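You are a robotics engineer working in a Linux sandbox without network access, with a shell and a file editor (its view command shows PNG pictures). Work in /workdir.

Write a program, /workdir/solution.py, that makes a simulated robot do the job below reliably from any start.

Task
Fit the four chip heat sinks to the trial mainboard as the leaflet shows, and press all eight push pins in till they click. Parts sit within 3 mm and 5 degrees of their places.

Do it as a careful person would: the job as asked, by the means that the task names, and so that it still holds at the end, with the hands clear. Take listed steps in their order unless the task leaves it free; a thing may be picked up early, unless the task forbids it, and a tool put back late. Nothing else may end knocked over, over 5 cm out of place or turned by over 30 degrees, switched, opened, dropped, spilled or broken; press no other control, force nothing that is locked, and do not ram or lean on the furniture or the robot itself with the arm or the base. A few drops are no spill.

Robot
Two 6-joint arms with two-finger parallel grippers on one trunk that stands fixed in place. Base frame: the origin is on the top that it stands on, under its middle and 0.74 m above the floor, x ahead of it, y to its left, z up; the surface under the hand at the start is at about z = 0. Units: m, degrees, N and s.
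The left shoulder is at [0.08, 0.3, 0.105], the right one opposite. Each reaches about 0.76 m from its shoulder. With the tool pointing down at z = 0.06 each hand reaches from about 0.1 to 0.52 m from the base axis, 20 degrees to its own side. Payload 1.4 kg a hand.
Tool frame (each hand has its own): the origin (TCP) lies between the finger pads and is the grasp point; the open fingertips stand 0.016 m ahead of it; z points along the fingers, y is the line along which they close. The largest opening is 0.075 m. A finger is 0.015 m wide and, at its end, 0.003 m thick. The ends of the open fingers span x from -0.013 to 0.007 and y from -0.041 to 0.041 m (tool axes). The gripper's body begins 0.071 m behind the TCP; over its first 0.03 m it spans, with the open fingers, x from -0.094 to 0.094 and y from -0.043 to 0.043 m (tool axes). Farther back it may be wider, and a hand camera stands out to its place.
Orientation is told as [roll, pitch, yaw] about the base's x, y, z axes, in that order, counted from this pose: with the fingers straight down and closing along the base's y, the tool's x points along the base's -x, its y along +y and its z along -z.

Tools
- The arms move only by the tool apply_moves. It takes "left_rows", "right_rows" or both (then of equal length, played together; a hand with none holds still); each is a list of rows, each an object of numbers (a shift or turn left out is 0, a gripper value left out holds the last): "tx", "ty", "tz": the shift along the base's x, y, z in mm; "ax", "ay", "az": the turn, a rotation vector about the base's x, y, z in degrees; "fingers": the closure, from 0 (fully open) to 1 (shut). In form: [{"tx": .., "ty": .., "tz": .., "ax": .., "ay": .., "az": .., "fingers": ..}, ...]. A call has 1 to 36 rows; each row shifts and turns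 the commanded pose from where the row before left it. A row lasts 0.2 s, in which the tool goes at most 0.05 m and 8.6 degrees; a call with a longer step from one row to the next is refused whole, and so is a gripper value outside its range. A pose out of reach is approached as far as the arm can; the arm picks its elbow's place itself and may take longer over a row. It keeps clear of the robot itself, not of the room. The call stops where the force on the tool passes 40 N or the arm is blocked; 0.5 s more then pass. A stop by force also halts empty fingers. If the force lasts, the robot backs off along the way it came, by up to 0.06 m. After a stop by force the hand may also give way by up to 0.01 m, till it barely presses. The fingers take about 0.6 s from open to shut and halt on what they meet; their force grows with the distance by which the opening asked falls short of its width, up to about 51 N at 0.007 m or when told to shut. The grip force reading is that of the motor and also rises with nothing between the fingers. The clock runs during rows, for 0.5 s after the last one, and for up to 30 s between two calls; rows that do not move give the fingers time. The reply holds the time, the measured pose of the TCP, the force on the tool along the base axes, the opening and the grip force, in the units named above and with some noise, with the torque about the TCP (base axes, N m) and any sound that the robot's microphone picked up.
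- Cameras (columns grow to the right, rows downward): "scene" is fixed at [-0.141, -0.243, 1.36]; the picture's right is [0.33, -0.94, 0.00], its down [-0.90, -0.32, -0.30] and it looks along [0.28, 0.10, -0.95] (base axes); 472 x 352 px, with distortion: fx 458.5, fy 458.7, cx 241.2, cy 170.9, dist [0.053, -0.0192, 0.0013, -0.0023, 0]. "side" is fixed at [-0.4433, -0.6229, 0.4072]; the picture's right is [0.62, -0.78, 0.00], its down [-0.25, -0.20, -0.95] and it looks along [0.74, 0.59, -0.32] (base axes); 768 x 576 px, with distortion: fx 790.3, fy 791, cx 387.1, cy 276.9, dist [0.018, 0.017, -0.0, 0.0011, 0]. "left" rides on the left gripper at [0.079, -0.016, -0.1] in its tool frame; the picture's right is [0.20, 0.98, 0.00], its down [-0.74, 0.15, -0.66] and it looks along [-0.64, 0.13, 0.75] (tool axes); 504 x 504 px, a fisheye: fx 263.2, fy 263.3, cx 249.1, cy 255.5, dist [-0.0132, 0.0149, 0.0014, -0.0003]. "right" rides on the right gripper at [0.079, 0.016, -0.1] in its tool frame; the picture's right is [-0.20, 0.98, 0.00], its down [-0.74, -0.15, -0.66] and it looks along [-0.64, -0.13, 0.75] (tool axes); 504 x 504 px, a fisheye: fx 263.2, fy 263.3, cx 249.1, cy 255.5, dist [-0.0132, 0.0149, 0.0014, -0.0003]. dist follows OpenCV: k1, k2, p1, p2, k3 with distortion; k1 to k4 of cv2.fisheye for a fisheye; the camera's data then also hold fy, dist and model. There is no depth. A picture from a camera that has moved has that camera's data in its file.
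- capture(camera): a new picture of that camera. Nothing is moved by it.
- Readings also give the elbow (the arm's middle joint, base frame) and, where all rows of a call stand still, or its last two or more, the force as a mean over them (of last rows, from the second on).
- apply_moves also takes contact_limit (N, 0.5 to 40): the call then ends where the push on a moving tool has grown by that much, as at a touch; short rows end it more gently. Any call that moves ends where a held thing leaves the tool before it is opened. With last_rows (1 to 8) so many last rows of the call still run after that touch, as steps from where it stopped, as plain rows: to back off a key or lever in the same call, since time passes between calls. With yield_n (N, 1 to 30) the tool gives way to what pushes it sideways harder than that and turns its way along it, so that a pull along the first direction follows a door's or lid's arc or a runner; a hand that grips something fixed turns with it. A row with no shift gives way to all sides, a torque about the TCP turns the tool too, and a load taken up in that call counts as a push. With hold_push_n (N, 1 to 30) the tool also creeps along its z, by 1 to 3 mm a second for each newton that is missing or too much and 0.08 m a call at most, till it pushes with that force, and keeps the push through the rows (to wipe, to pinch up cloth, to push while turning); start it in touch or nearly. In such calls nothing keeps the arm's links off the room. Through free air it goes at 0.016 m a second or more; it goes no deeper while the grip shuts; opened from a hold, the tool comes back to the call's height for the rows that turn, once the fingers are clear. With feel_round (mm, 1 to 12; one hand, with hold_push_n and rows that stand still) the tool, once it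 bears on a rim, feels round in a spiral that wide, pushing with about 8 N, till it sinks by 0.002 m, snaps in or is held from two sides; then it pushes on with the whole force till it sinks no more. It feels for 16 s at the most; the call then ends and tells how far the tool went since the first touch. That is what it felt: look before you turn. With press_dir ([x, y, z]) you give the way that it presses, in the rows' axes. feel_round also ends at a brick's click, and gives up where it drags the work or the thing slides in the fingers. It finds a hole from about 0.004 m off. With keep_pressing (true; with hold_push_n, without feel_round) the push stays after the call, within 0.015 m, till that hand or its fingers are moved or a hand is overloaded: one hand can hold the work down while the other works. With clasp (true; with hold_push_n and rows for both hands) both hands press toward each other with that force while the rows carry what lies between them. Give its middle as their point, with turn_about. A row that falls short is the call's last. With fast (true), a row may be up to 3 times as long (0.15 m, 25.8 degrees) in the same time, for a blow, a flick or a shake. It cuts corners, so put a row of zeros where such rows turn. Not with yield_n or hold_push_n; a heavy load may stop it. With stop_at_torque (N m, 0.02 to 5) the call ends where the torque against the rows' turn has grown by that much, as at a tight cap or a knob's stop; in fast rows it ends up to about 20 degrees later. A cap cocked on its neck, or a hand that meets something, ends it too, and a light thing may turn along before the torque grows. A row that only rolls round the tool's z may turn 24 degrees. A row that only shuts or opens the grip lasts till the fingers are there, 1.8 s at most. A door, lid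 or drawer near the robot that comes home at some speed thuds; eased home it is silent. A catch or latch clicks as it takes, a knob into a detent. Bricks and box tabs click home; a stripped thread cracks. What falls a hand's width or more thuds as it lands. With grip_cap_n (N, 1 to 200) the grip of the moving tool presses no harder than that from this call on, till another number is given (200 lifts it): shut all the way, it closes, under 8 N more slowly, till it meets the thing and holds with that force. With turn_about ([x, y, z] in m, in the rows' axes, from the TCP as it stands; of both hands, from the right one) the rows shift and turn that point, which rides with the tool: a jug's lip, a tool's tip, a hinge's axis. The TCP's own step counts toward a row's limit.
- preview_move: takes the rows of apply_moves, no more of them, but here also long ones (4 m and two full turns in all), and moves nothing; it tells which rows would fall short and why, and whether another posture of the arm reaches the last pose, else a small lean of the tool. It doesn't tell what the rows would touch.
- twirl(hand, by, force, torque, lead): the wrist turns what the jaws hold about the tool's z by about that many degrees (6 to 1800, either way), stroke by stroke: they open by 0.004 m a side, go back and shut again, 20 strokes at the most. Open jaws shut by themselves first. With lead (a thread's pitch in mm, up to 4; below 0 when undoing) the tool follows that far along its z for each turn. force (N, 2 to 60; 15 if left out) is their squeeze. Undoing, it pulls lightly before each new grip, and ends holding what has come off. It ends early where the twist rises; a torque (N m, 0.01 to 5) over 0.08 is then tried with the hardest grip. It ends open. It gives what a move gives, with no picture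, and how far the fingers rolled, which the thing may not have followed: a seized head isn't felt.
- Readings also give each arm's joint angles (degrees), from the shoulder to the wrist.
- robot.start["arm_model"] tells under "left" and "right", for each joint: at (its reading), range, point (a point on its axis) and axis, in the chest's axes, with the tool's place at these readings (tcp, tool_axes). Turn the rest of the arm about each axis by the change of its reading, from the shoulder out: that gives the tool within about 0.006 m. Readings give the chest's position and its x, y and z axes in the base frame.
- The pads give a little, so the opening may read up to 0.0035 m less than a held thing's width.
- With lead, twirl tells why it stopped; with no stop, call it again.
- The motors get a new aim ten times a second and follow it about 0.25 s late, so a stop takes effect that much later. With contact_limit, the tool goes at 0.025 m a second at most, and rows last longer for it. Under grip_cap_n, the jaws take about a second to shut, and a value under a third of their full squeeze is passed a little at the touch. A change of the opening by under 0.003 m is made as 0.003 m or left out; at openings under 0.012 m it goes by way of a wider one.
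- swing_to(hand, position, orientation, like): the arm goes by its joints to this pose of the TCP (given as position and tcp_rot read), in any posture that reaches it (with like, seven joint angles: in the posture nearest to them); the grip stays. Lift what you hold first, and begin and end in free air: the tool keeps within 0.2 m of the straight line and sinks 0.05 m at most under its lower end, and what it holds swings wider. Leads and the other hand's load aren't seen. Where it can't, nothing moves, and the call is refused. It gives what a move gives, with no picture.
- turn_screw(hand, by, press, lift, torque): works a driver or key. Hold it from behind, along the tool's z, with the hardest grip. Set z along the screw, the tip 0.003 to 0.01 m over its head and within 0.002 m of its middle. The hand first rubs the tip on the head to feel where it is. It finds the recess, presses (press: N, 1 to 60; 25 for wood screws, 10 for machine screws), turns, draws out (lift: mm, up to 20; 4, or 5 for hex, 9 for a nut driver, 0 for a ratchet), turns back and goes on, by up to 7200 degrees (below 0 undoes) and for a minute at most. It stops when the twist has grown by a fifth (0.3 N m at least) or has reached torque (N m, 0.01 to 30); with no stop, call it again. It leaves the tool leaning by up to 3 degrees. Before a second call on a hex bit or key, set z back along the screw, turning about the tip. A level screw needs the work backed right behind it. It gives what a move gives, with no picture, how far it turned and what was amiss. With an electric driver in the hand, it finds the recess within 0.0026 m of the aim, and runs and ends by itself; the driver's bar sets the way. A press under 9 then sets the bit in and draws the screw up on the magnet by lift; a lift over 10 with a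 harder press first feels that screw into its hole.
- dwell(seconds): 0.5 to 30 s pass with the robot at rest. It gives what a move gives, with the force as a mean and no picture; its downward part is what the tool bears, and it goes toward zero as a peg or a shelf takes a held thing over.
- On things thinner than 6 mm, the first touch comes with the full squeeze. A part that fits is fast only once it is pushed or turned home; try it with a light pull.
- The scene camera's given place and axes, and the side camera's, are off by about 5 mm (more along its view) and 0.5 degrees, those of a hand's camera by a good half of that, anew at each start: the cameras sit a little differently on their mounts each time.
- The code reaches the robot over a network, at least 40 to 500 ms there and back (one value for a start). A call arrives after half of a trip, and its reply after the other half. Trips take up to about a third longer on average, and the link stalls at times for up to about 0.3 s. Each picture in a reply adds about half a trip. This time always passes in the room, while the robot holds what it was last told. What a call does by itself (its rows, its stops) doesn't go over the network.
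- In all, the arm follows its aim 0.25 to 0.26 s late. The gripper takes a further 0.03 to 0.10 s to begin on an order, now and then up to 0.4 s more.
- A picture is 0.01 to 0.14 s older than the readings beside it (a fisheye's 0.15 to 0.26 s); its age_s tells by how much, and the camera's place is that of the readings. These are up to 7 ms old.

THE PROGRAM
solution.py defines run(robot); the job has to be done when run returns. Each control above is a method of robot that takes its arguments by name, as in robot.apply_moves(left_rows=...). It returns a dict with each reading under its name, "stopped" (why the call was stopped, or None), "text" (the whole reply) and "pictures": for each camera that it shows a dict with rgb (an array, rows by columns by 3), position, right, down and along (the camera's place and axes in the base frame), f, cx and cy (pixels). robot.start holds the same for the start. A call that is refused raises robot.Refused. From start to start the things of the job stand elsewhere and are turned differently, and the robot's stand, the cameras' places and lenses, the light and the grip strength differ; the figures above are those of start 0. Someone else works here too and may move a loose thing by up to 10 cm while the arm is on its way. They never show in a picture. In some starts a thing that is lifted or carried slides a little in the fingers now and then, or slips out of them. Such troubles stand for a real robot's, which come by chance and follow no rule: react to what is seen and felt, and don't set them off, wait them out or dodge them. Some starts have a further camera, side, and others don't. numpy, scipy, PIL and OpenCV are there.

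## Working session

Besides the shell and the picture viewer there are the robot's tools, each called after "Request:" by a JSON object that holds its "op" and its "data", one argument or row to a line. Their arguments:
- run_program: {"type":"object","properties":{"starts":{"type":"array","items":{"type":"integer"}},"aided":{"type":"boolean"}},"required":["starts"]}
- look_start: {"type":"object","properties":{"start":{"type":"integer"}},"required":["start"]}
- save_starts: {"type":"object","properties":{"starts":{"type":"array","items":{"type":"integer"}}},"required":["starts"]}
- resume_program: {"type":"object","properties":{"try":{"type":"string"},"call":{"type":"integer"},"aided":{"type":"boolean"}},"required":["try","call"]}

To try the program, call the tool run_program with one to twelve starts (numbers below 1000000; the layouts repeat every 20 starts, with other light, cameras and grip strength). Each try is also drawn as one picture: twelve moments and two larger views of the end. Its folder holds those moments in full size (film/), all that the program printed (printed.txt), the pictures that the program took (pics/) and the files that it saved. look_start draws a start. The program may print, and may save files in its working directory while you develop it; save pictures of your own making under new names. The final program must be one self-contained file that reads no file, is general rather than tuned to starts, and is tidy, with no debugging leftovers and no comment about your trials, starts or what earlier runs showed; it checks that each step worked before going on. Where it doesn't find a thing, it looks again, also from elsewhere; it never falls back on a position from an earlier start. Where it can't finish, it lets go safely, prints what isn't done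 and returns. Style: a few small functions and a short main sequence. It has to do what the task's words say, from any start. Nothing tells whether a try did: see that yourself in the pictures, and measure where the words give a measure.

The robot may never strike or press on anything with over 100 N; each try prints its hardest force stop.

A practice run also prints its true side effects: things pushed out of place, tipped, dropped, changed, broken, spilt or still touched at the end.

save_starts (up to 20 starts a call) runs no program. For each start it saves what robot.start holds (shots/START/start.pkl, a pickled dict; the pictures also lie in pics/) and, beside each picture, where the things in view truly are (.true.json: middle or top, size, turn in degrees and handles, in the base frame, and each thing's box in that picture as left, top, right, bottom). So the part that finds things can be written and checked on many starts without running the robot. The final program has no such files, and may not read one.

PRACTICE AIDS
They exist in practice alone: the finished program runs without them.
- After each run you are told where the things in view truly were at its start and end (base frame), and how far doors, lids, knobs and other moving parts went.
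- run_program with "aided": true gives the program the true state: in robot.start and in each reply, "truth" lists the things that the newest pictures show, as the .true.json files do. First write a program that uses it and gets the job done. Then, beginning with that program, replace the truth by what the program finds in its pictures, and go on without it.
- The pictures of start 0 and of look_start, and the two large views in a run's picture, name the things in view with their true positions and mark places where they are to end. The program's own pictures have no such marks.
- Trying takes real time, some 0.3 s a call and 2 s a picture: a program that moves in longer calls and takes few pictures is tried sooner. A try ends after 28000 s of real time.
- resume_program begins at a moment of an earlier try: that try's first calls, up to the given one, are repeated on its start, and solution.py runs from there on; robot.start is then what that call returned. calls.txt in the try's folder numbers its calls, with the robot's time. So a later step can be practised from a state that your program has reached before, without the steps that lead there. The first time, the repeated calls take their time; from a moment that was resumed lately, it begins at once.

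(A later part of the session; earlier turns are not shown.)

View /workdir/tmp/a.png

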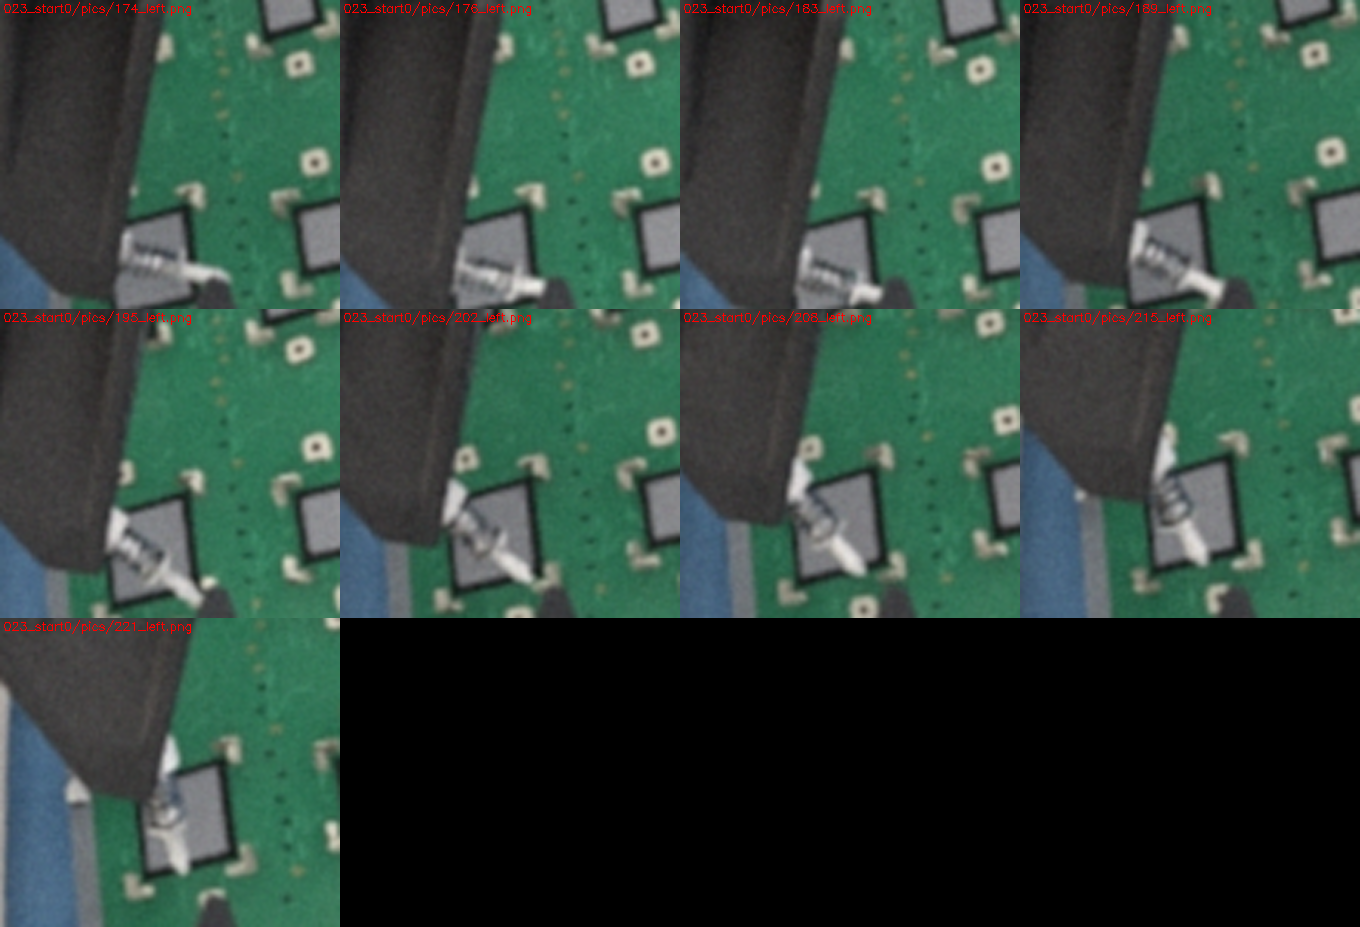

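```bash
cd /workdir && wc -l src/*.py dev/*.py && cat src/a_geometry.py src/b_pictures.py src/c_shapes.py
```

```text
    89 src/a_geometry.py
   122 src/b_pictures.py
   151 src/c_shapes.py
   170 src/d_arm.py
   192 src/e_bench.py
   113 src/f_calibrate.py
    97 src/g_find.py
    19 src/h_handle.py
    57 dev/ba1.py
    20 dev/ba2.py
    32 dev/ba3.py
    31 dev/ba4.py
   136 dev/core0.py
    10 dev/exp.py
    53 dev/fing.py
    45 dev/kin.py
   953 dev/lib.py
    10 dev/plot.py
    32 dev/rig.py
     5 dev/show.py
    21 dev/stage1.py
    11 dev/sub.py
    15 dev/t1.py
     9 dev/t2.py
     6 dev/t3.py
    18 dev/t4.py
    36 dev/t5.py
    21 dev/t6.py
    24 dev/t7.py
    42 dev/tap.py
    59 dev/vis.py
  2599 total
"""Fits four chip heat sinks to a trial mainboard and presses in their eight push pins.

Poses are 4 x 4 matrices in the base frame; most functions also take stacks of them.
"""
import cv2
import numpy as np
from scipy import ndimage
from scipy.spatial.transform import Rotation

MM, DEG = 0.001, np.pi / 180
X, Y, Z = np.eye(3)
DOWN = np.diag([-1.0, 1.0, -1.0, 1.0])
SKEW = np.cross(np.eye(3), np.eye(3)[:, None]).reshape(3, 9)


class Trouble(Exception):
    """A step did not work out."""


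# ---------------------------------------------------------------- geometry

def shift(vector):
    m = np.tile(np.eye(4), np.shape(vector)[:-1] + (1, 1))
    m[..., :3, 3] = vector
    return m


def spin(vector):
    """The turn by a rotation vector."""
    vector = np.asarray(vector, float)
    angle = norm(vector)[..., None, None] + 1e-12
    k = (vector @ SKEW).reshape(vector.shape + (3,)) / angle
    m = shift(0 * vector)
    m[..., :3, :3] += np.sin(angle) * k + (1 - np.cos(angle)) * k @ k
    return m


def twist(x):
    return shift(x[..., :3]) @ spin(x[..., 3:6])


def frame(position, axes):
    m = shift(position)
    m[:3, :3] = Rotation.from_matrix(np.transpose(axes)).as_matrix()
    return m


def flat(x, y, yaw, z=0.0):
    return shift([x, y, z]) @ spin(yaw * Z)


def carry(m, points):
    return np.asarray(points) @ np.swapaxes(m[..., :3, :3], -1, -2) + m[..., None, :3, 3]


def between(a, b):
    """Shift and rotation vector that lead from pose a to pose b."""
    turn = b[..., :3, :3] @ np.swapaxes(a[..., :3, :3], -1, -2)
    vector = Rotation.from_matrix(turn.reshape(-1, 3, 3)).as_rotvec().reshape(turn.shape[:-1])
    return np.concatenate([b[..., :3, 3] - a[..., :3, 3], vector], -1)


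def blend(a, b, part):
    step = np.multiply.outer(part, between(a, b))
    return shift(a[:3, 3]) @ twist(step) @ shift(-a[:3, 3]) @ a


def norm(v):
    return np.linalg.norm(v, axis=-1)


def unit(v):
    return v / (norm(v)[..., None] + 1e-12)


def inv(m):
    return np.linalg.inv(m)


def grid(*values):
    """All combinations of the values, one a row."""
    return np.stack(np.meshgrid(*values, indexing="ij"), -1).reshape(-1, len(values))


def linearise(f, x):
    y = f(x)
    return y, np.array([(f(x + 1e-5 * e) - y) / 1e-5 for e in np.eye(len(x))]).T


# ---------------------------------------------------------------- pictures

class View:
    """A picture with its lens and the pose of its camera."""

    def __init__(self, picture, place=None):
        self.lens = picture
        self.rgb = cv2.GaussianBlur(picture["rgb"].astype(np.float32), (0, 0), 0.6)
        self.place = camera_pose(picture) if place is None else place
        rows, columns = self.rgb.shape[:2]
        self.open = np.zeros((rows, columns), np.uint8)
        self.open[4:-4, 4:-4] = 1
        if picture["model"] == "fisheye":
            self.open &= cv2.circle(0 * self.open, (columns // 2, rows // 2), int(0.545 * columns), 1, -1)

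    def project(self, points):
        x, y, z = np.moveaxis((points - self.place[:3, 3]) @ self.place[:3, :3], -1, 0)
        lens, k = self.lens, self.lens["dist"]
        if lens["model"] == "fisheye":
            r = np.hypot(x, y) + 1e-12
            t = np.arctan2(r, z)
            s = t * np.polyval([k[3], k[2], k[1], k[0], 1], np.minimum(t * t, 2)) / r
            u, v = x * s, y * s
        else:
            x, y = x / z, y / z
            r = x * x + y * y
            s = np.polyval([k[4], k[1], k[0], 1], np.minimum(r, 2))
            u = x * s + 2 * k[2] * x * y + k[3] * (r + 2 * x * x)
            v = y * s + 2 * k[3] * x * y + k[2] * (r + 2 * y * y)
        return np.stack([lens["f"] * u + lens["cx"], lens["fy"] * v + lens["cy"]], -1)

    def sample(self, uv, image=None):
        image = self.rgb if image is None else image
        return cv2.remap(image, uv.astype(np.float32), None, cv2.INTER_LINEAR)

    def shows(self, uv):
        u, v = np.moveaxis(np.clip(uv, 0, np.array(self.open.shape[::-1]) - 1).astype(int), -1, 0)
        return self.open[v, u] > 0

    def hide(self, points):
        """Leaves out the part of the picture that a convex body covers."""
        cv2.fillConvexPoly(self.open, cv2.convexHull(self.project(points).round().astype(np.int32)), 0)


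def camera_pose(picture):
    return frame(picture["position"], [picture["right"], picture["down"], picture["along"]])


def edge(a, b, outward, colour, n):
    """n rows of point, tangent, outward direction and the step in colour from outside to inside."""
    a, b = np.array(a, float), np.array(b, float)
    points = a + (np.arange(n)[:, None] + 0.5) / n * (b - a)
    return np.c_[points, np.tile(np.r_[unit(b - a), outward, colour], (n, 1))]


def rectangle(centre, size, colour, n, part=0.9):
    half = np.r_[size, 0] / 2
    return np.vstack([edge(centre + half * (s * o - part * t), centre + half * (s * o + part * t), s * o, colour, n)
                      for o, t in ((X, Y), (Y, X)) for s in (-1, 1)])


def circle(centre, radius, colour, n=8):
    angle = np.arange(n) * 2 * np.pi / n
    out = np.c_[np.cos(angle), np.sin(angle), 0 * angle]
    return np.c_[centre + radius * out, np.cross(Z, out), out, np.tile(colour, (n, 1))]


def find_edges(view, edges, place, reach):
    """Searches across each expected edge; gives the pixels found, the normals and which are real."""
    points = carry(place, edges[:, :3])
    uv = view.project(points)
    along, out = (view.project(points + 1e-4 * edges[:, k:k + 3] @ place[:3, :3].T) - uv for k in (3, 6))
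    along = unit(along)
    normal = along[:, ::-1] * [1, -1]
    normal *= np.sign((normal * out).sum(1))[:, None]
    steps = np.arange(-reach - 1, reach + 1.1, 0.5)
    line = uv[:, None] + steps[:, None] * normal[:, None]
    colours = sum(view.sample(line + k * along[:, None]) for k in (-1, 0, 1)) / 3
    profile = (colours * edges[:, None, 9:12]).sum(2)
    fall = (profile[:, :-2] - profile[:, 2:]) / (colours.mean((1, 2))[:, None] + 20)
    fall *= view.shows(line[:, 1:-1])
    k = (fall * (1 - 0.5 * (steps[1:-1] / reach) ** 2))[:, 1:-1].argmax(1) + 1
    a, b, c = (fall[np.arange(len(k)), k + d] for d in (-1, 0, 1))
    offset = steps[k + 1] + 0.5 * np.clip(0.5 * (a - c) / np.minimum(a - 2 * b + c, -1e-6), -1, 1)
    return uv + offset[:, None] * normal, normal, b > 0.03


def fit(views, edges, place, spread, reaches):
    """Finds the x for which a shape at place(x) lies on the edges in the views.

    edges(view, pose) gives the shape's edges, spread how far x may lie from zero, reaches the
    pixels searched in each round. Gives x, the share of the edges that were found, and x's covariance.
    """
    x, prior = np.zeros(len(spread)), np.diag(np.array(spread, float) ** -2)
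    for reach in reaches:
        seen, expected = [], 0
        for view in views:
            rows = edges(view, place(x))
            uv, normal, real = find_edges(view, rows, place(x), reach)
            shown = view.shows(view.project(carry(place(x), rows[:, :3])))
            seen.append((view, rows[real & shown, :3], uv[real & shown], normal[real & shown]))
            expected += max(shown.sum(), len(rows) / 3)

        def misses(x):
            m = place(x)
            return np.concatenate([((v.project(carry(m, p)) - uv) * n).sum(1) for v, p, uv, n in seen])

        for scale in (0.6, 0.3, 0.15):
            r, j = linearise(misses, x)
            weighted = j.T / (1 + (r / (scale * reach + 0.1)) ** 2) / 0.5 ** 2
            x = x - np.linalg.solve(weighted @ j + prior, weighted @ r + prior @ x)
    return x, (np.abs(misses(x)) < 0.8).sum() / expected, inv(weighted @ j + prior)


def fit_camera(views, edges, place, spread, reaches):
    """Fits a shape that stands still in the views; gives its pose in the camera, the share found and the covariance."""
    camera = views[0].place
    local = inv(camera) @ place
    x, share, covariance = fit(views, edges, lambda x: camera @ twist(x) @ local, np.repeat(spread, 3), reaches)
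    return twist(x) @ local, share, covariance


# ---------------------------------------------------------------- shapes

CARRIER_TOP, BOARD_TOP, CHIP_TOP = 7.1 * MM, 10.6 * MM, 13.2 * MM
BOARD_SIZE, CARRIER_SIZE = np.array([0.17, 0.24]), np.array([0.2, 0.27])
SINKS = {  # in the leaflet's order: seat on the board, one of the two holes, body
    "black": np.array([[40, 58, 0], [-9, 38, 0], [50, 50, 26]]) * MM,
    "gold": np.array([[42, -60, 0], [4, 33, 0], [40, 40, 18]]) * MM,
    "blue": np.array([[-42, 64, 0], [-2, 31, 0], [36, 36, 24]]) * MM,
    "silver": np.array([[-40, -54, 0], [0, 42, 0], [34, 58, 16]]) * MM,
}
EAR = np.array([12, 19, 2.5]) * MM
TINTS = {"pin": [1.3, -0.35, -0.35], "black": [0, -0.5, -0.5], "gold": [0.7, 0, -0.7], "blue": [-0.6, -0.6, 0.4], "silver": [1, 0, -0.6]}
HEAD, POINT = 4.5 * MM, 27.5 * MM  # a pin's ends, from the middle of its head
TIP = 15.5 * MM
FINGER = np.array([  # cross-sections: z, least x, thickness
    [15.5, -3.5, 2.8], [8, -6.5, 4.1], [0, -9.5, 5.5], [-12, -17, 7.6], [-30, -30, 15], [-52, -60, 24], [-60, -94, 24]]) * MM
FINGER_FACE = 6 * MM
PINCH = np.array([1, 0, 11.3]) * MM  # where the fingertips hold a pin's head


def box(foot, size):
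    return foot + grid([-0.5, 0.5], [-0.5, 0.5], [0, 1]) * size


def all_over(parts):
    """The corners of convex bodies and the points halfway between them."""
    return np.unique(np.vstack([(part[:, None] + part).reshape(-1, 3) / 2 for part in parts]).round(4), axis=0)


def board_parts():
    parts = [box(0, [*CARRIER_SIZE, CARRIER_TOP]), box(0, [*BOARD_SIZE, BOARD_TOP]),
             box([-0.0774, 0.05, 0], [0.01, 0.051, 0.02]), box([0.078, 0, 0], [0.01, 0.021, 0.022])]
    for foot, hole, body in SINKS.values():
        parts += [box(foot, [*body[:2] - 6 * MM, CHIP_TOP])] + [box(foot + s * hole, [0.01, 0.01, CHIP_TOP]) for s in (1, -1)]
        for way in grid([-1, 1], [-1, 1], [0]):
            for wall in (np.array([4, 11, 22]) * MM, np.array([11, 4, 22]) * MM):
                parts.append(box(foot + way * (body / 2 + 4.5 * MM - wall / 2), wall))
    return parts


def board_edges(view, place):
    rows = [rectangle(Z * BOARD_TOP, BOARD_SIZE, [-0.7, 1, -0.3], 24),
            rectangle(Z * CARRIER_TOP, CARRIER_SIZE + 0.3 * MM, [0.8, 0, -0.6], 12)]
    for seat, hole, body in SINKS.values():
        seat = seat + CHIP_TOP * Z
        rows.append(rectangle(seat, body[:2] - 13.5 * MM, [0.33, 0.33, 0.33], 4, 0.8))
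        rows += [circle(seat + s * hole, 2 * MM, [-0.5, -0.5, 0]) for s in (1, -1)]
    return np.vstack(rows)


def finger_edges(view, place):
    corners = np.array([[6, 0, 15.2], [6, 2.8, 15.2], [6, 7.55, -12], [6, 23.35, -50]]) * MM + Y * view.gap / 2
    rows = []
    for side in (1, -1):
        a, b, c, d = corners * [1, side, 1]
        rows += [edge(0.7 * a + 0.3 * b, 0.3 * a + 0.7 * b, Z, [-0.33] * 3, 3),
                 edge(b, c, side * Y, [-0.33] * 3, 14)[1:-1], edge(c, d, side * Y, [-0.33] * 3, 14)[1:-1]]
    return np.vstack(rows)


def hand_parts(gap):
    """The gripper as convex bodies, each given by its corners in the tool frame."""
    parts = []
    for side in (1, -1):
        cuts = [grid([x, FINGER_FACE], side * (gap / 2 + np.array([0, thick])), [z]) for z, x, thick in FINGER]
        parts += [np.vstack(pair) for pair in zip(cuts, cuts[1:])]
    return parts + [grid([-0.094, 0.008], [-0.046, 0.046], [-0.06, -0.1]),
                    grid([-0.076, -0.012], [-0.032, 0.032], [-0.1, -0.22])]


def eye_of(view, place):
    return inv(place)[:3] @ view.place[:, 3]


class Sink:
    """A heat sink. Its frame lies in the middle of its underside, with y along the ears."""
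    sure, play = 0.25, np.r_[4 * MM, 4 * MM, 2 * MM, np.radians([0.3, 0.3, 8])]

    def __init__(self, kind, place=None):
        self.kind, self.place = kind, place
        seat, hole, self.body = SINKS[kind]
        self.seat = shift(seat + CHIP_TOP * Z)
        self.holes = [hole, -hole]
        self.blocks = [(0 * Z, self.body)] + [(s * (hole - 3.5 * MM * Y), EAR) for s in (1, -1)]
        self.parts = [box(*block) for block in self.blocks]

    def edges(self, view, place):
        eye, rows = eye_of(view, place), []
        for foot, size in self.blocks:
            outline = rectangle(foot, size[:2], TINTS[self.kind], 6, 0.8)
            outline[:, 2] = size[2] * (((eye - outline[:, :3]) * outline[:, 6:9]).sum(1) < 0)
            rows.append(outline[(size is self.body) | (np.abs(outline[:, 1]) > self.body[1] / 2 + MM)])
        rows = np.vstack(rows + [circle(hole + EAR * Z, 2 * MM, [-0.4] * 3) for hole in self.holes])
        rays = rows[:, None, :3] + unit(eye - rows[:, :3])[:, None] * np.arange(2, 40, 2)[:, None] * MM
        return rows[~(np.abs(rays - self.body * Z / 2) < self.body / 2).all(-1).any(-1)]

    def marks(self):
        """Pairs of points, one on the part and one beside it, in groups that all have to show."""
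        rims = [rectangle(foot + size * Z, size[:2], Z, 3, 0.8) for foot, size in self.blocks]
        ears = np.vstack(rims[1:])
        return [(rim[:, :3] - width * rim[:, 6:9], rim[:, :3] + width * rim[:, 6:9])
                for rim, width in ((rims[0], 5 * MM), (ears[np.abs(ears[:, 1]) > self.body[1] / 2 + MM], 3 * MM))]

    def guesses(self, spot):
        tried = grid(*[np.arange(-12, 13, 4) * MM] * 2, [0], [0], [0], np.arange(0, 180, 7.5) * DEG)
        return shift(spot) @ twist(tried)

    def grasps(self, place):
        """Tool poses in the part's own frame, with the width that each grips and how good a hold it gives."""
        yaw, tilt = grid(np.radians([0, 90, 180, 270]), np.radians([-30, -20, -10, 0, 10, 20, 30, 38])).T
        tips = shift(np.outer(6 * MM + 4 * MM * np.abs(tilt), Z)) @ spin(np.outer(yaw, Z)) @ spin(np.outer(tilt, Y))
        width = np.where(np.abs(np.cos(yaw)) > 0.5, self.body[1], self.body[0])
        return tips @ DOWN @ shift(-PINCH - 4 * MM * Z), width, -np.abs(tilt) - 0.3 * (np.abs(np.cos(yaw)) > 0.5)


class Pin:
    """A push pin. Its frame lies in the middle of its head, with z toward its point."""
    kind, sure, play = "pin", 0.55, np.r_[[3 * MM] * 3, [10 * DEG] * 3]
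    parts = [box(z * MM * Z, np.array(size) * MM) for z, size in ((-4.5, [9, 9, 9]), (4.5, [7, 7, 12]), (16.5, [3, 3, 11]))]

    def __init__(self, place=None):
        self.place = place

    def edges(self, view, place):
        eye = eye_of(view, place)
        side, white = unit(np.cross(Z, eye)), TINTS["pin"]
        rows = [edge(MM * (a * Z + s * ra * side), MM * (b * Z + s * rb * side), s * side, white, n)
                for s in (1, -1) for a, ra, b, rb, n in ((-4, 5, 4, 5, 5), (18, 1.6, 24.5, 1.6, 5), (24.5, 1.6, 27, 0.7, 1))]
        rim = circle(-HEAD * Z, 5 * MM, white, 16)
        rim = rim[rim[:, 6:9] @ unit(eye * [1, 1, 0]) * np.sign(eye[2]) > 0.4]
        rim[:, 6:9] -= Z
        return np.vstack(rows + [rim, edge(0.027 * Z - 0.3 * MM * side, 0.027 * Z + 0.3 * MM * side, Z, white, 2)])

    def marks(self):
        head = np.array([[1, 0, 0.5], [1, 0, -0.5], [-1, 0, 0.5], [-1, 0, -0.5], [0, 0, -1.1], [0, 0, 1.1]]) * MM
        shaft = grid([-1, 1], [0], [8, 12, 15.5, 19, 22, 25]) * MM
        return [(2.5 * head, 7.5 * head), (shaft * [0, 0, 1], shaft * [5.5, 0, 1])]

    def guesses(self, spot):
        tried = grid(*[[-1.5 * MM, 1.5 * MM]] * 2, [4 * MM, 8 * MM], [0], [0], np.arange(0, 360, 7.5) * DEG)
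        return (shift(spot) @ twist(tried)[:, None] @ spin(np.radians([[80], [97], [115]]) * X)).reshape(-1, 4, 4)

    def grasps(self, place):
        """Tool poses in the part's own frame, with the width that each grips and how good a hold it gives."""
        angle, roll, depth = grid(np.radians([-120, -100, -85, -70, -55, 45, 55, 70, 85, 100, 115]),
                                  np.radians([-36, -24, -12, 0, 12, 24, 36]), [0, MM, 2 * MM]).T
        poses = spin(np.outer(roll, Z)) @ spin(np.outer(-angle, Y)) @ shift(np.outer(depth, -Z) - PINCH)
        poses = spin(np.outer(np.pi * (angle < 0), Z)) @ poses
        return poses, 0 * angle + 10 * MM, -np.abs(roll) - 0.7 * np.abs(np.abs(angle) - 80 * DEG) - 0.5 * depth / MM
```

```bash
cd /workdir && cat src/d_arm.py src/e_bench.py
```

```text
# ---------------------------------------------------------------- arms

JOINTS = [0, 1, 3, 4, 5, 6]
BACKLASH = np.array([0.15, 0.03, 0.02, 0.02, 0.08, 0.05]) * DEG
SAG = np.array([0, 0.045, 0.16, 0.16, 0.4, 0]) * DEG
LEAD = np.array([[-0.2, -0.85, -0.6, -0.25, -0.4, -0.35], [0.2, 0.25, 0.5, 0.5, 0.3, 0.3]]) * DEG
SCATTER = np.array([0.1, 0.16, 0.2, 0.16, 0.14, 0.15]) * DEG
JOINT_SETS = grid(*[[0, 1]] * 6)
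STILL = [{"tx": 0.0}]


class Arm:
    """One arm. Its q are the true angles of the links, which differ from those of the motors."""

    def __init__(self, robot, hand):
        model, chest = robot.start["arm_model"][hand], np.array(robot.start["chest position"])
        self.robot, self.hand = robot, hand
        self.side = 1 if hand == "left" else -1
        self.zero = np.radians(model["at"])[JOINTS]
        self.limits = np.radians(model["range"])[JOINTS].T
        self.pivots = np.array(model["point"])[JOINTS] + chest
        self.axes = unit(np.array(model["axis"])[JOINTS])
        self.zero_tool = frame(model["tcp"] + chest, model["tool_axes"])
        self.errors = np.zeros(24)  # six each: joint offsets, joint sag, camera mount, base
        self.lead, self.slack, self.motors = LEAD.copy(), np.zeros(6), self.zero
        self.read(robot.start)
        self.aim = self.told
        self.given_mount = inv(self.told) @ camera_pose(robot.start["pictures"][hand])

    def chain(self, q):
        """The tool's pose, its Jacobian and the places of the joints."""
        m, pivots, axes = self.base, [], []
        turns = shift(self.pivots) @ spin((q - self.zero)[..., None] * self.axes) @ shift(-self.pivots)
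        for k in range(6):
            m = m @ turns[..., k, :, :]
            pivots.append(m[..., :3, :3] @ self.pivots[k] + m[..., :3, 3])
            axes.append(m[..., :3, :3] @ self.axes[k])
        m, pivots, axes = m @ self.zero_tool, np.stack(pivots, -2), np.stack(axes, -2)
        jacobian = np.concatenate([np.cross(axes, m[..., None, :3, 3] - pivots), axes], -1)
        return m, np.swapaxes(jacobian, -1, -2), pivots

    def solve(self, goal, near=None):
        """Joint angles for tool poses; NaN where there are none."""
        q = np.zeros(goal.shape[:-2] + (6,)) + (self.zero if near is None else near)
        if near is None:
            out = goal[..., :3, 3] - self.pivots[0]
            q[..., 0] = self.axes[0, 2] * np.arctan2(out[..., 1], out[..., 0])
        for _ in range(18):
            tool, j, _ = self.chain(q)
            miss, jt = between(tool, goal), np.swapaxes(j, -1, -2)
            if norm(miss).max() < 1e-6:
                break
            step = np.linalg.solve(jt @ j + 1e-5 * np.eye(6), jt @ miss[..., None])[..., 0]
            q += step / np.maximum(1, np.abs(step).max(-1, keepdims=True) / 0.5)
        return np.where(norm(miss)[..., None] < 1e-4, q, np.nan)

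    def bend(self, q):
        """By how much the links stand off their motors: fixed offsets and the sag under their weight."""
        tool, j, p = self.chain(q)
        centres = np.stack([(p[..., 1, :] + p[..., 2, :]) / 2, (p[..., 2, :] + p[..., 3, :]) / 2, p[..., 4, :],
                            (tool @ [-0.044, 0, -0.09, 1])[..., :3]], -2)
        weights = 9.81 * np.array([1, 1, 0.45, 0.9]) * (np.arange(6)[:, None] <= [1, 2, 3, 5])
        levers = weights @ centres - weights.sum(1)[:, None] * p
        torque = j[..., 4, :] * levers[..., 0] - j[..., 3, :] * levers[..., 1]
        return self.errors[:6] + (SAG + self.errors[6:12]) * torque

    def margin(self, q):
        """How far the motors stay from the ends of their ranges."""
        motors = q - self.errors[:6]
        return np.nan_to_num(np.minimum(motors - self.limits[0], self.limits[1] - motors).min(-1), nan=-1)

    @property
    def q(self):
        return self.motors - self.slack + self.bend(self.motors)

    @property
    def tool(self):
        return self.chain(self.q)[0]

    @property
    def mount(self):
        return self.given_mount @ twist(self.errors[12:18])

    @property
    def base(self):
        return shift(self.pivots[0]) @ twist(self.errors[18:]) @ shift(-self.pivots[0])

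    def body(self, gap):
        """Points all over the gripper and its camera, in the tool frame."""
        return all_over(hand_parts(gap) + [self.mount[:3, 3] + grid(*[[-0.02, 0.02]] * 3)])

    def read(self, reply):
        turn = Rotation.from_euler("xyz", reply[self.hand + "_tcp_rot"], degrees=True)
        self.told = shift(reply[self.hand + "_position"]) @ spin(turn.as_rotvec()) @ DOWN
        rounded = np.radians(reply[self.hand + "_joint angles"])[JOINTS]
        motors = self.solve(self.base @ self.told, rounded)
        motors = motors if np.abs(motors - rounded).max() < DEG else rounded
        self.slack = np.clip(self.slack + motors - self.motors, -BACKLASH, BACKLASH)
        self.motors, self.gap, self.reply = motors, reply[self.hand + "_finger_gap"], reply

    def play(self, rows, **options):
        for k in range(0, len(rows), 36):
            self.read(self.robot.apply_moves(**{self.hand + "_rows": rows[k:k + 36]}, **options))
            if self.reply["stopped"] or "out of reach" in self.reply["text"]:
                self.aim = self.told
                return False
        return True

    def follow(self, path, rest=2, **options):
        """Moves through joint angles, aiming ahead of each joint by what its friction will hold back."""
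        path = np.vstack([self.q, path])
        moves = np.diff(path, axis=0)
        ways = np.sign(moves) * (np.abs(moves) > 1e-6) * (np.ptp(path, axis=0) > 0.03 * DEG)
        lead = np.where(ways == 0, self.lead.mean(0) + self.slack,
                        np.where(ways > 0, self.lead[1] + BACKLASH, self.lead[0] - BACKLASH))
        aims = path[1:] - self.bend(path[1:] - self.errors[:6]) + lead
        rows = []
        for aim in inv(self.base) @ self.chain(np.clip(aims, *self.limits))[0]:
            step = between(self.aim, aim) / np.repeat([MM, DEG], 3)
            n = int(max(norm(step[:3]) / 48, norm(step[3:]) / 8.4)) + 1
            rows += [dict(zip(("tx", "ty", "tz", "ax", "ay", "az"), (step / n).tolist()))] * n
            self.aim = aim
        before, done = self.motors, self.play(rows + STILL * rest, **options)
        for k in np.flatnonzero(done & (ways[-1] * (self.motors - before) > 0.25 * DEG)):
            way = int(ways[-1, k] > 0)
            self.lead[way, k] += 0.2 * np.clip(aims[-1, k] - self.motors[k] - self.lead[way, k], -0.4 * DEG, 0.4 * DEG)
        return done

    def glide(self, goal, pace=8 * MM, **options):
        """Moves the tool along a straight line."""
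        step = between(self.tool, goal)
        n = int(max(norm(step[:3]) / pace, norm(step[3:]) / (3 * DEG))) + 1
        path = self.solve(blend(self.tool, goal, np.arange(1, n + 1) / n), self.q)
        if self.margin(path).min() < -0.5 * DEG:
            raise Trouble(f"the {self.hand} arm cannot go straight there")
        return self.follow(path, **options)

    def settle(self, goal, point=TIP * Z, within=0.5 * MM, tries=8):
        """Brings a point of the tool exactly to its place, moving as few joints as will do."""
        owed = np.zeros(6)
        for _ in range(tries):
            tool, j, _ = self.chain(self.q)
            miss = between(tool @ shift(point), goal @ shift(point)) * [1, 1, 1, 0.03, 0.03, 0.03]
            if norm(miss[:3]) < within and norm(miss[3:]) < 1.5 * within:
                return True
            j = np.vstack([j[:3] + np.cross(j[3:].T, tool[:3, :3] @ point).T, 0.03 * j[3:]]) * JOINT_SETS[:, None]
            steps = np.linalg.pinv(j) @ miss
            cost = norm((j @ steps[..., None])[..., 0] - miss) ** 2 + 0.5 * ((j * SCATTER) ** 2).sum((1, 2))
            step = steps[1 + cost[1:].argmin()]
            aim = self.q + step + 0.5 * owed * (owed * step > 1e-9)
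            self.follow([aim])
            owed = np.clip(aim - self.q, -0.5 * DEG, 0.5 * DEG)
        return False

    def grip(self, gap, force=200):
        self.play([{"fingers": float(np.clip(1 - gap / 0.075, 0, 1))}] + STILL, grip_cap_n=force)

    def look(self):
        view = View(self.robot.capture(camera=self.hand)["pictures"][self.hand], self.tool @ self.mount)
        view.gap, view.arm, view.motors, view.slack = self.gap, self, self.motors, self.slack
        return view


def hide_fingers(view):
    tool = view.place @ inv(view.arm.mount)
    for part in hand_parts(view.gap):
        view.hide(carry(tool, part + 0.7 * MM * np.sign(part - part.mean(0))))
    return view


# ---------------------------------------------------------------- the bench

CELL, CORNER, CELLS = MM, np.array([-0.1, -0.8]), (880, 1600)
GROUND = np.c_[CORNER + CELL * grid(*map(np.arange, CELLS)), np.zeros(np.prod(CELLS))].reshape(CELLS + (3,))
WIDTHS = np.array([1, 2, 4, 10]) * MM
SHELF = np.array([0.5, 0.41])  # x and z of its lower front edge, at their least
NOTHING = np.zeros((0, 3))
RANDOM = np.random.default_rng(0)
PARKED = np.array([-75, 0, 88, 75, 90, 0]) * DEG


def cell(points):
    return np.clip(np.rint((points[..., :2] - CORNER) / CELL).astype(int), 0, np.array(CELLS) - 1)


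def at(chart, points):
    return chart[tuple(np.moveaxis(cell(points), -1, 0))]


def disc(radius):
    return cv2.getStructuringElement(cv2.MORPH_ELLIPSE, (2 * round(radius / CELL) + 1,) * 2)


def depth_in(mask):
    return cv2.distanceTransform(mask.astype(np.uint8), cv2.DIST_L2, 5) * CELL


def grown(mask, radius):
    return depth_in(~mask) <= radius


def opened(mask, radius):
    return grown(depth_in(mask) > radius, radius)


def blurred(chart, cells):
    return cv2.GaussianBlur(chart.astype(np.float32), (0, 0), cells)


def paint(bodies):
    """The chart of the heights of convex bodies."""
    chart = np.zeros(CELLS, np.float32)
    for body in sorted(bodies, key=lambda body: body[:, 2].max()):
        cv2.fillConvexPoly(chart, cv2.convexHull(cell(body)[:, ::-1].astype(np.int32)), float(body[:, 2].max()))
    return chart


def from_above(view, height):
    """The colour of every cell at some height, and its distance from the camera (9 where it is hidden)."""
    coarse = np.s_[2::5, 2::5]
    points = GROUND[coarse] + np.broadcast_to(height, CELLS)[coarse][..., None] * Z
    uv, distance = (cv2.resize(chart.astype(np.float32), CELLS[::-1])
                    for chart in (view.project(points), norm(points - view.place[:3, 3])))
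    return view.sample(uv) + 1, np.where(view.sample(uv, view.open), distance, 9)


def is_mat(rgb):
    r, g, b = np.moveaxis(rgb, -1, 0)
    return (b > 1.17 * r) & (g > 1.08 * r) & (b > 1.05 * g) & (b < 1.6 * g) & (b > 55)


def is_green(rgb):
    r, g, b = np.moveaxis(rgb, -1, 0)
    return (g > 1.25 * r) & (g > 1.12 * b)


def is_brown(rgb):
    r, g, b = np.moveaxis(rgb, -1, 0)
    return (r > 1.1 * g) & (g > 1.15 * b)


class Bench:
    """The robot's arms and what it knows of the table."""

    def __init__(self, robot):
        self.robot = robot
        self.arms = [Arm(robot, hand) for hand in ("left", "right")]
        self.board, self.things, self.sightings = None, [], []
        self.bare, self.cartons = np.zeros(CELLS, bool), np.zeros(CELLS, bool)
        self.relief = np.clip(2.7 * (GROUND[..., 0] - 0.45), 0.095, 0.3)

    def overview(self):
        view = View(self.robot.capture(camera="scene")["pictures"]["scene"])
        self.note_ground(view, 8 * MM)
        return view

    def note_ground(self, view, doubt=2 * MM):
        rgb, distance = from_above(view, 0)
        self.bare |= depth_in(is_mat(rgb) & (distance < 2 * view.place[2, 3])) > doubt
        rgb, distance = from_above(view, 0.09)
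        self.cartons |= opened(is_brown(rgb) & (distance < 2), 0.05)

    def draw_relief(self):
        """Heights of what stands about: low things, cartons, and the leaflet that leans back from its foot."""
        board = paint(carry(self.board, board_parts()))
        labels = ndimage.label(self.bare)[0]
        known = grown(board > 0, 0.012) | grown(paint(self.bodies()) > 0, 0.007)
        taken = opened((labels != np.bincount(labels[self.bare]).argmax()) & ~known, 0.004)
        large = ndimage.binary_dilation(opened(taken, 0.05), iterations=32, mask=taken)
        depth = np.arange(CELLS[0])[:, None]
        behind = depth - np.maximum.accumulate(depth * ~(large & (GROUND[..., 0] > self.board[0, 3])))
        self.relief = np.clip(2.8 * CELL * behind, 0.03, 0.3) * taken + board
        self.relief[large & (grown(self.cartons, 0.035) | (GROUND[..., 0] < self.board[0, 3] + 0.04))] = 0.095

    def missing(self):
        kinds = [thing.kind for thing in self.things]
        return [kind for kind in TINTS if kinds.count(kind) < (8 if kind == "pin" else 1)]

    def bodies(self, but=None):
        return [part for thing in self.things if thing is not but for part in carry(thing.place, thing.parts)]

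    def heights(self, arm, but=None, widths=WIDTHS):
        """Charts of how high the arm has to stay, one for each width of room at its sides."""
        chart = np.maximum(paint(self.bodies(but)), self.relief, dtype=np.float32)
        other = self.other(arm)
        tool, _, pivots = other.chain(other.q)
        links = cell(np.vstack([pivots, carry(tool, [-0.094 * X, 0.09 * X])]))[:, ::-1].astype(np.int32)
        cv2.polylines(chart, [links], False, 0.5, round(0.13 / CELL))
        for centre, height in ((np.zeros(2), 1.0), (arm.pivots[0], 0.16)):
            cv2.circle(chart, cell(centre)[::-1].tolist(), round(0.05 / CELL), height, -1)
        return {width: cv2.dilate(chart, disc(width)) for width in widths}

    def other(self, arm):
        return self.arms[arm is self.arms[0]]

    def travel(self, arm, goal, load=NOTHING, but=None):
        """Goes through free air to the joint angles, bending the way till it has room enough."""
        charts = self.heights(arm, but, WIDTHS[-1:])
        body = np.vstack([arm.body(arm.gap), load])
        ends = np.array([arm.q, goal])
        end_rooms, end_places = headroom(arm, ends, body, charts)[0], arm.chain(ends)[0][:, :3, 3]
        for attempt in range(300):
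            if attempt % 60 == 0:
                ways = np.linspace(arm.q, goal, 5) + bends(8) * np.linspace(0, attempt / 60, 8)[:, None, None]
            routes = np.concatenate([np.linspace(ways[:, k], ways[:, k + 1], 12, axis=1) for k in range(4)], 1)
            gone = norm(arm.chain(routes)[0][..., None, :3, 3] - end_places)
            lack = np.minimum(0.025, (end_rooms + 0.15 * gone).min(-1)) - headroom(arm, routes, body, charts)[0]
            best = (np.maximum(0, lack).mean(1) + MM * norm(np.diff(ways, axis=1)).sum(1)).argmin()
            stops = ways[best]
            if lack[best].max() < (4 + 3 * (attempt // 60)) * MM:
                break
            ways = np.vstack([stops[None], stops + bends(8)])
        else:
            raise Trouble(f"the {arm.hand} arm finds no free way")
        route = np.vstack([np.linspace(a, b, int(norm(b - a) / (7 * DEG)) + 2)[1:] for a, b in zip(stops, stops[1:])])
        if not arm.follow(np.vstack([route[:-1], 0.3 * route[-2] + 0.7 * goal, goal])):
            raise Trouble(f"the {arm.hand} arm was stopped on its way")

    def park(self, arm, turned=1.0):
        self.travel(arm, PARKED * [turned, 1, 1, 1, 1, 1])

    def viewpoints(self, arm, points):
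        """Free postures, and for each the camera's distance from those of the points that it sees well."""
        low, high = np.radians([[-120, -25, 25, 10, 55, -110], [120, 65, 125, 84, 125, 110]])
        q = RANDOM.uniform(low, high, (20000, 6))
        tool = arm.chain(q)[0]
        q = q[(tool[:, 2, 3] > 0.06) & (tool[:, 2, 3] < 0.2) & (tool[:, 2, 2] < -0.7) & (tool[:, 0, 3] > 0.05)]
        q = q[headroom(arm, q, arm.body(0.075), self.heights(arm, None, WIDTHS[-1:]))[0] > 0.025]
        cameras = arm.chain(q)[0] @ arm.mount
        rays = carry(inv(cameras), points)
        seen = (unit(rays) @ [0, -0.42, 0.91] > 0.82) & (unit(rays)[..., 1] < -0.12)
        steep = unit(cameras[:, None, :3, 3] - points)[..., 2] > 0.6
        return q, np.where(seen & steep, norm(rays), 9.0)


def headroom(arm, q, body, charts):
    """For each of the charts, how far the points of the body, carried by the tool, stay above everything."""
    tool, _, pivots = arm.chain(np.nan_to_num(q))
    points = np.concatenate([carry(tool, body), pivots[..., 4:5, :] + grid(*[[-0.03, 0.03]] * 3)], -2)
    cells, spare = tuple(np.moveaxis(cell(points), -1, 0)), np.r_[np.maximum(0, 0.3 * (TIP - body[:, 2])), np.ones(8)]
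    rooms = [(points[..., 2] - chart[cells] - np.minimum(spare, width)).min(-1) for width, chart in charts.items()]
    hand, upper_arm = points[..., :-8, :][..., body[:, 2] < -0.055, :] - pivots[..., 1:2, :], pivots[..., 2:3, :] - pivots[..., 1:2, :]
    along = np.clip((hand * upper_arm).sum(-1) / norm(upper_arm) ** 2, 0, 1)
    limits = np.min([norm(hand - along[..., None] * upper_arm).min(-1) - 0.055,
                     (SHELF - pivots[..., 3:5, ::2]).max(-1).min(-1) - 0.05, arm.margin(q) - DEG], 0)
    return np.where(limits > 0, rooms, np.minimum(rooms, 0) + limits - 0.03)


def bends(count):
    """Random changes to the three inner stops of a way."""
    where = RANDOM.uniform(-0.5, 1, (count, 5, 1)).clip(0) * np.array([0, 1, 1, 1, 0])[:, None]
    return where * RANDOM.uniform(0.2, 1, (count, 1, 1)) * np.radians(RANDOM.normal([0, -8, 0, 0, 0, 0], [12, 20, 25, 20, 12, 15], (count, 1, 6)))


def in_turn(start, postures):
    """The postures, each followed by the nearest one left."""
    postures = list(postures)
    while postures:
        start = postures.pop(np.argmin([np.abs(q - start).max() for q in postures]))
        yield start
```

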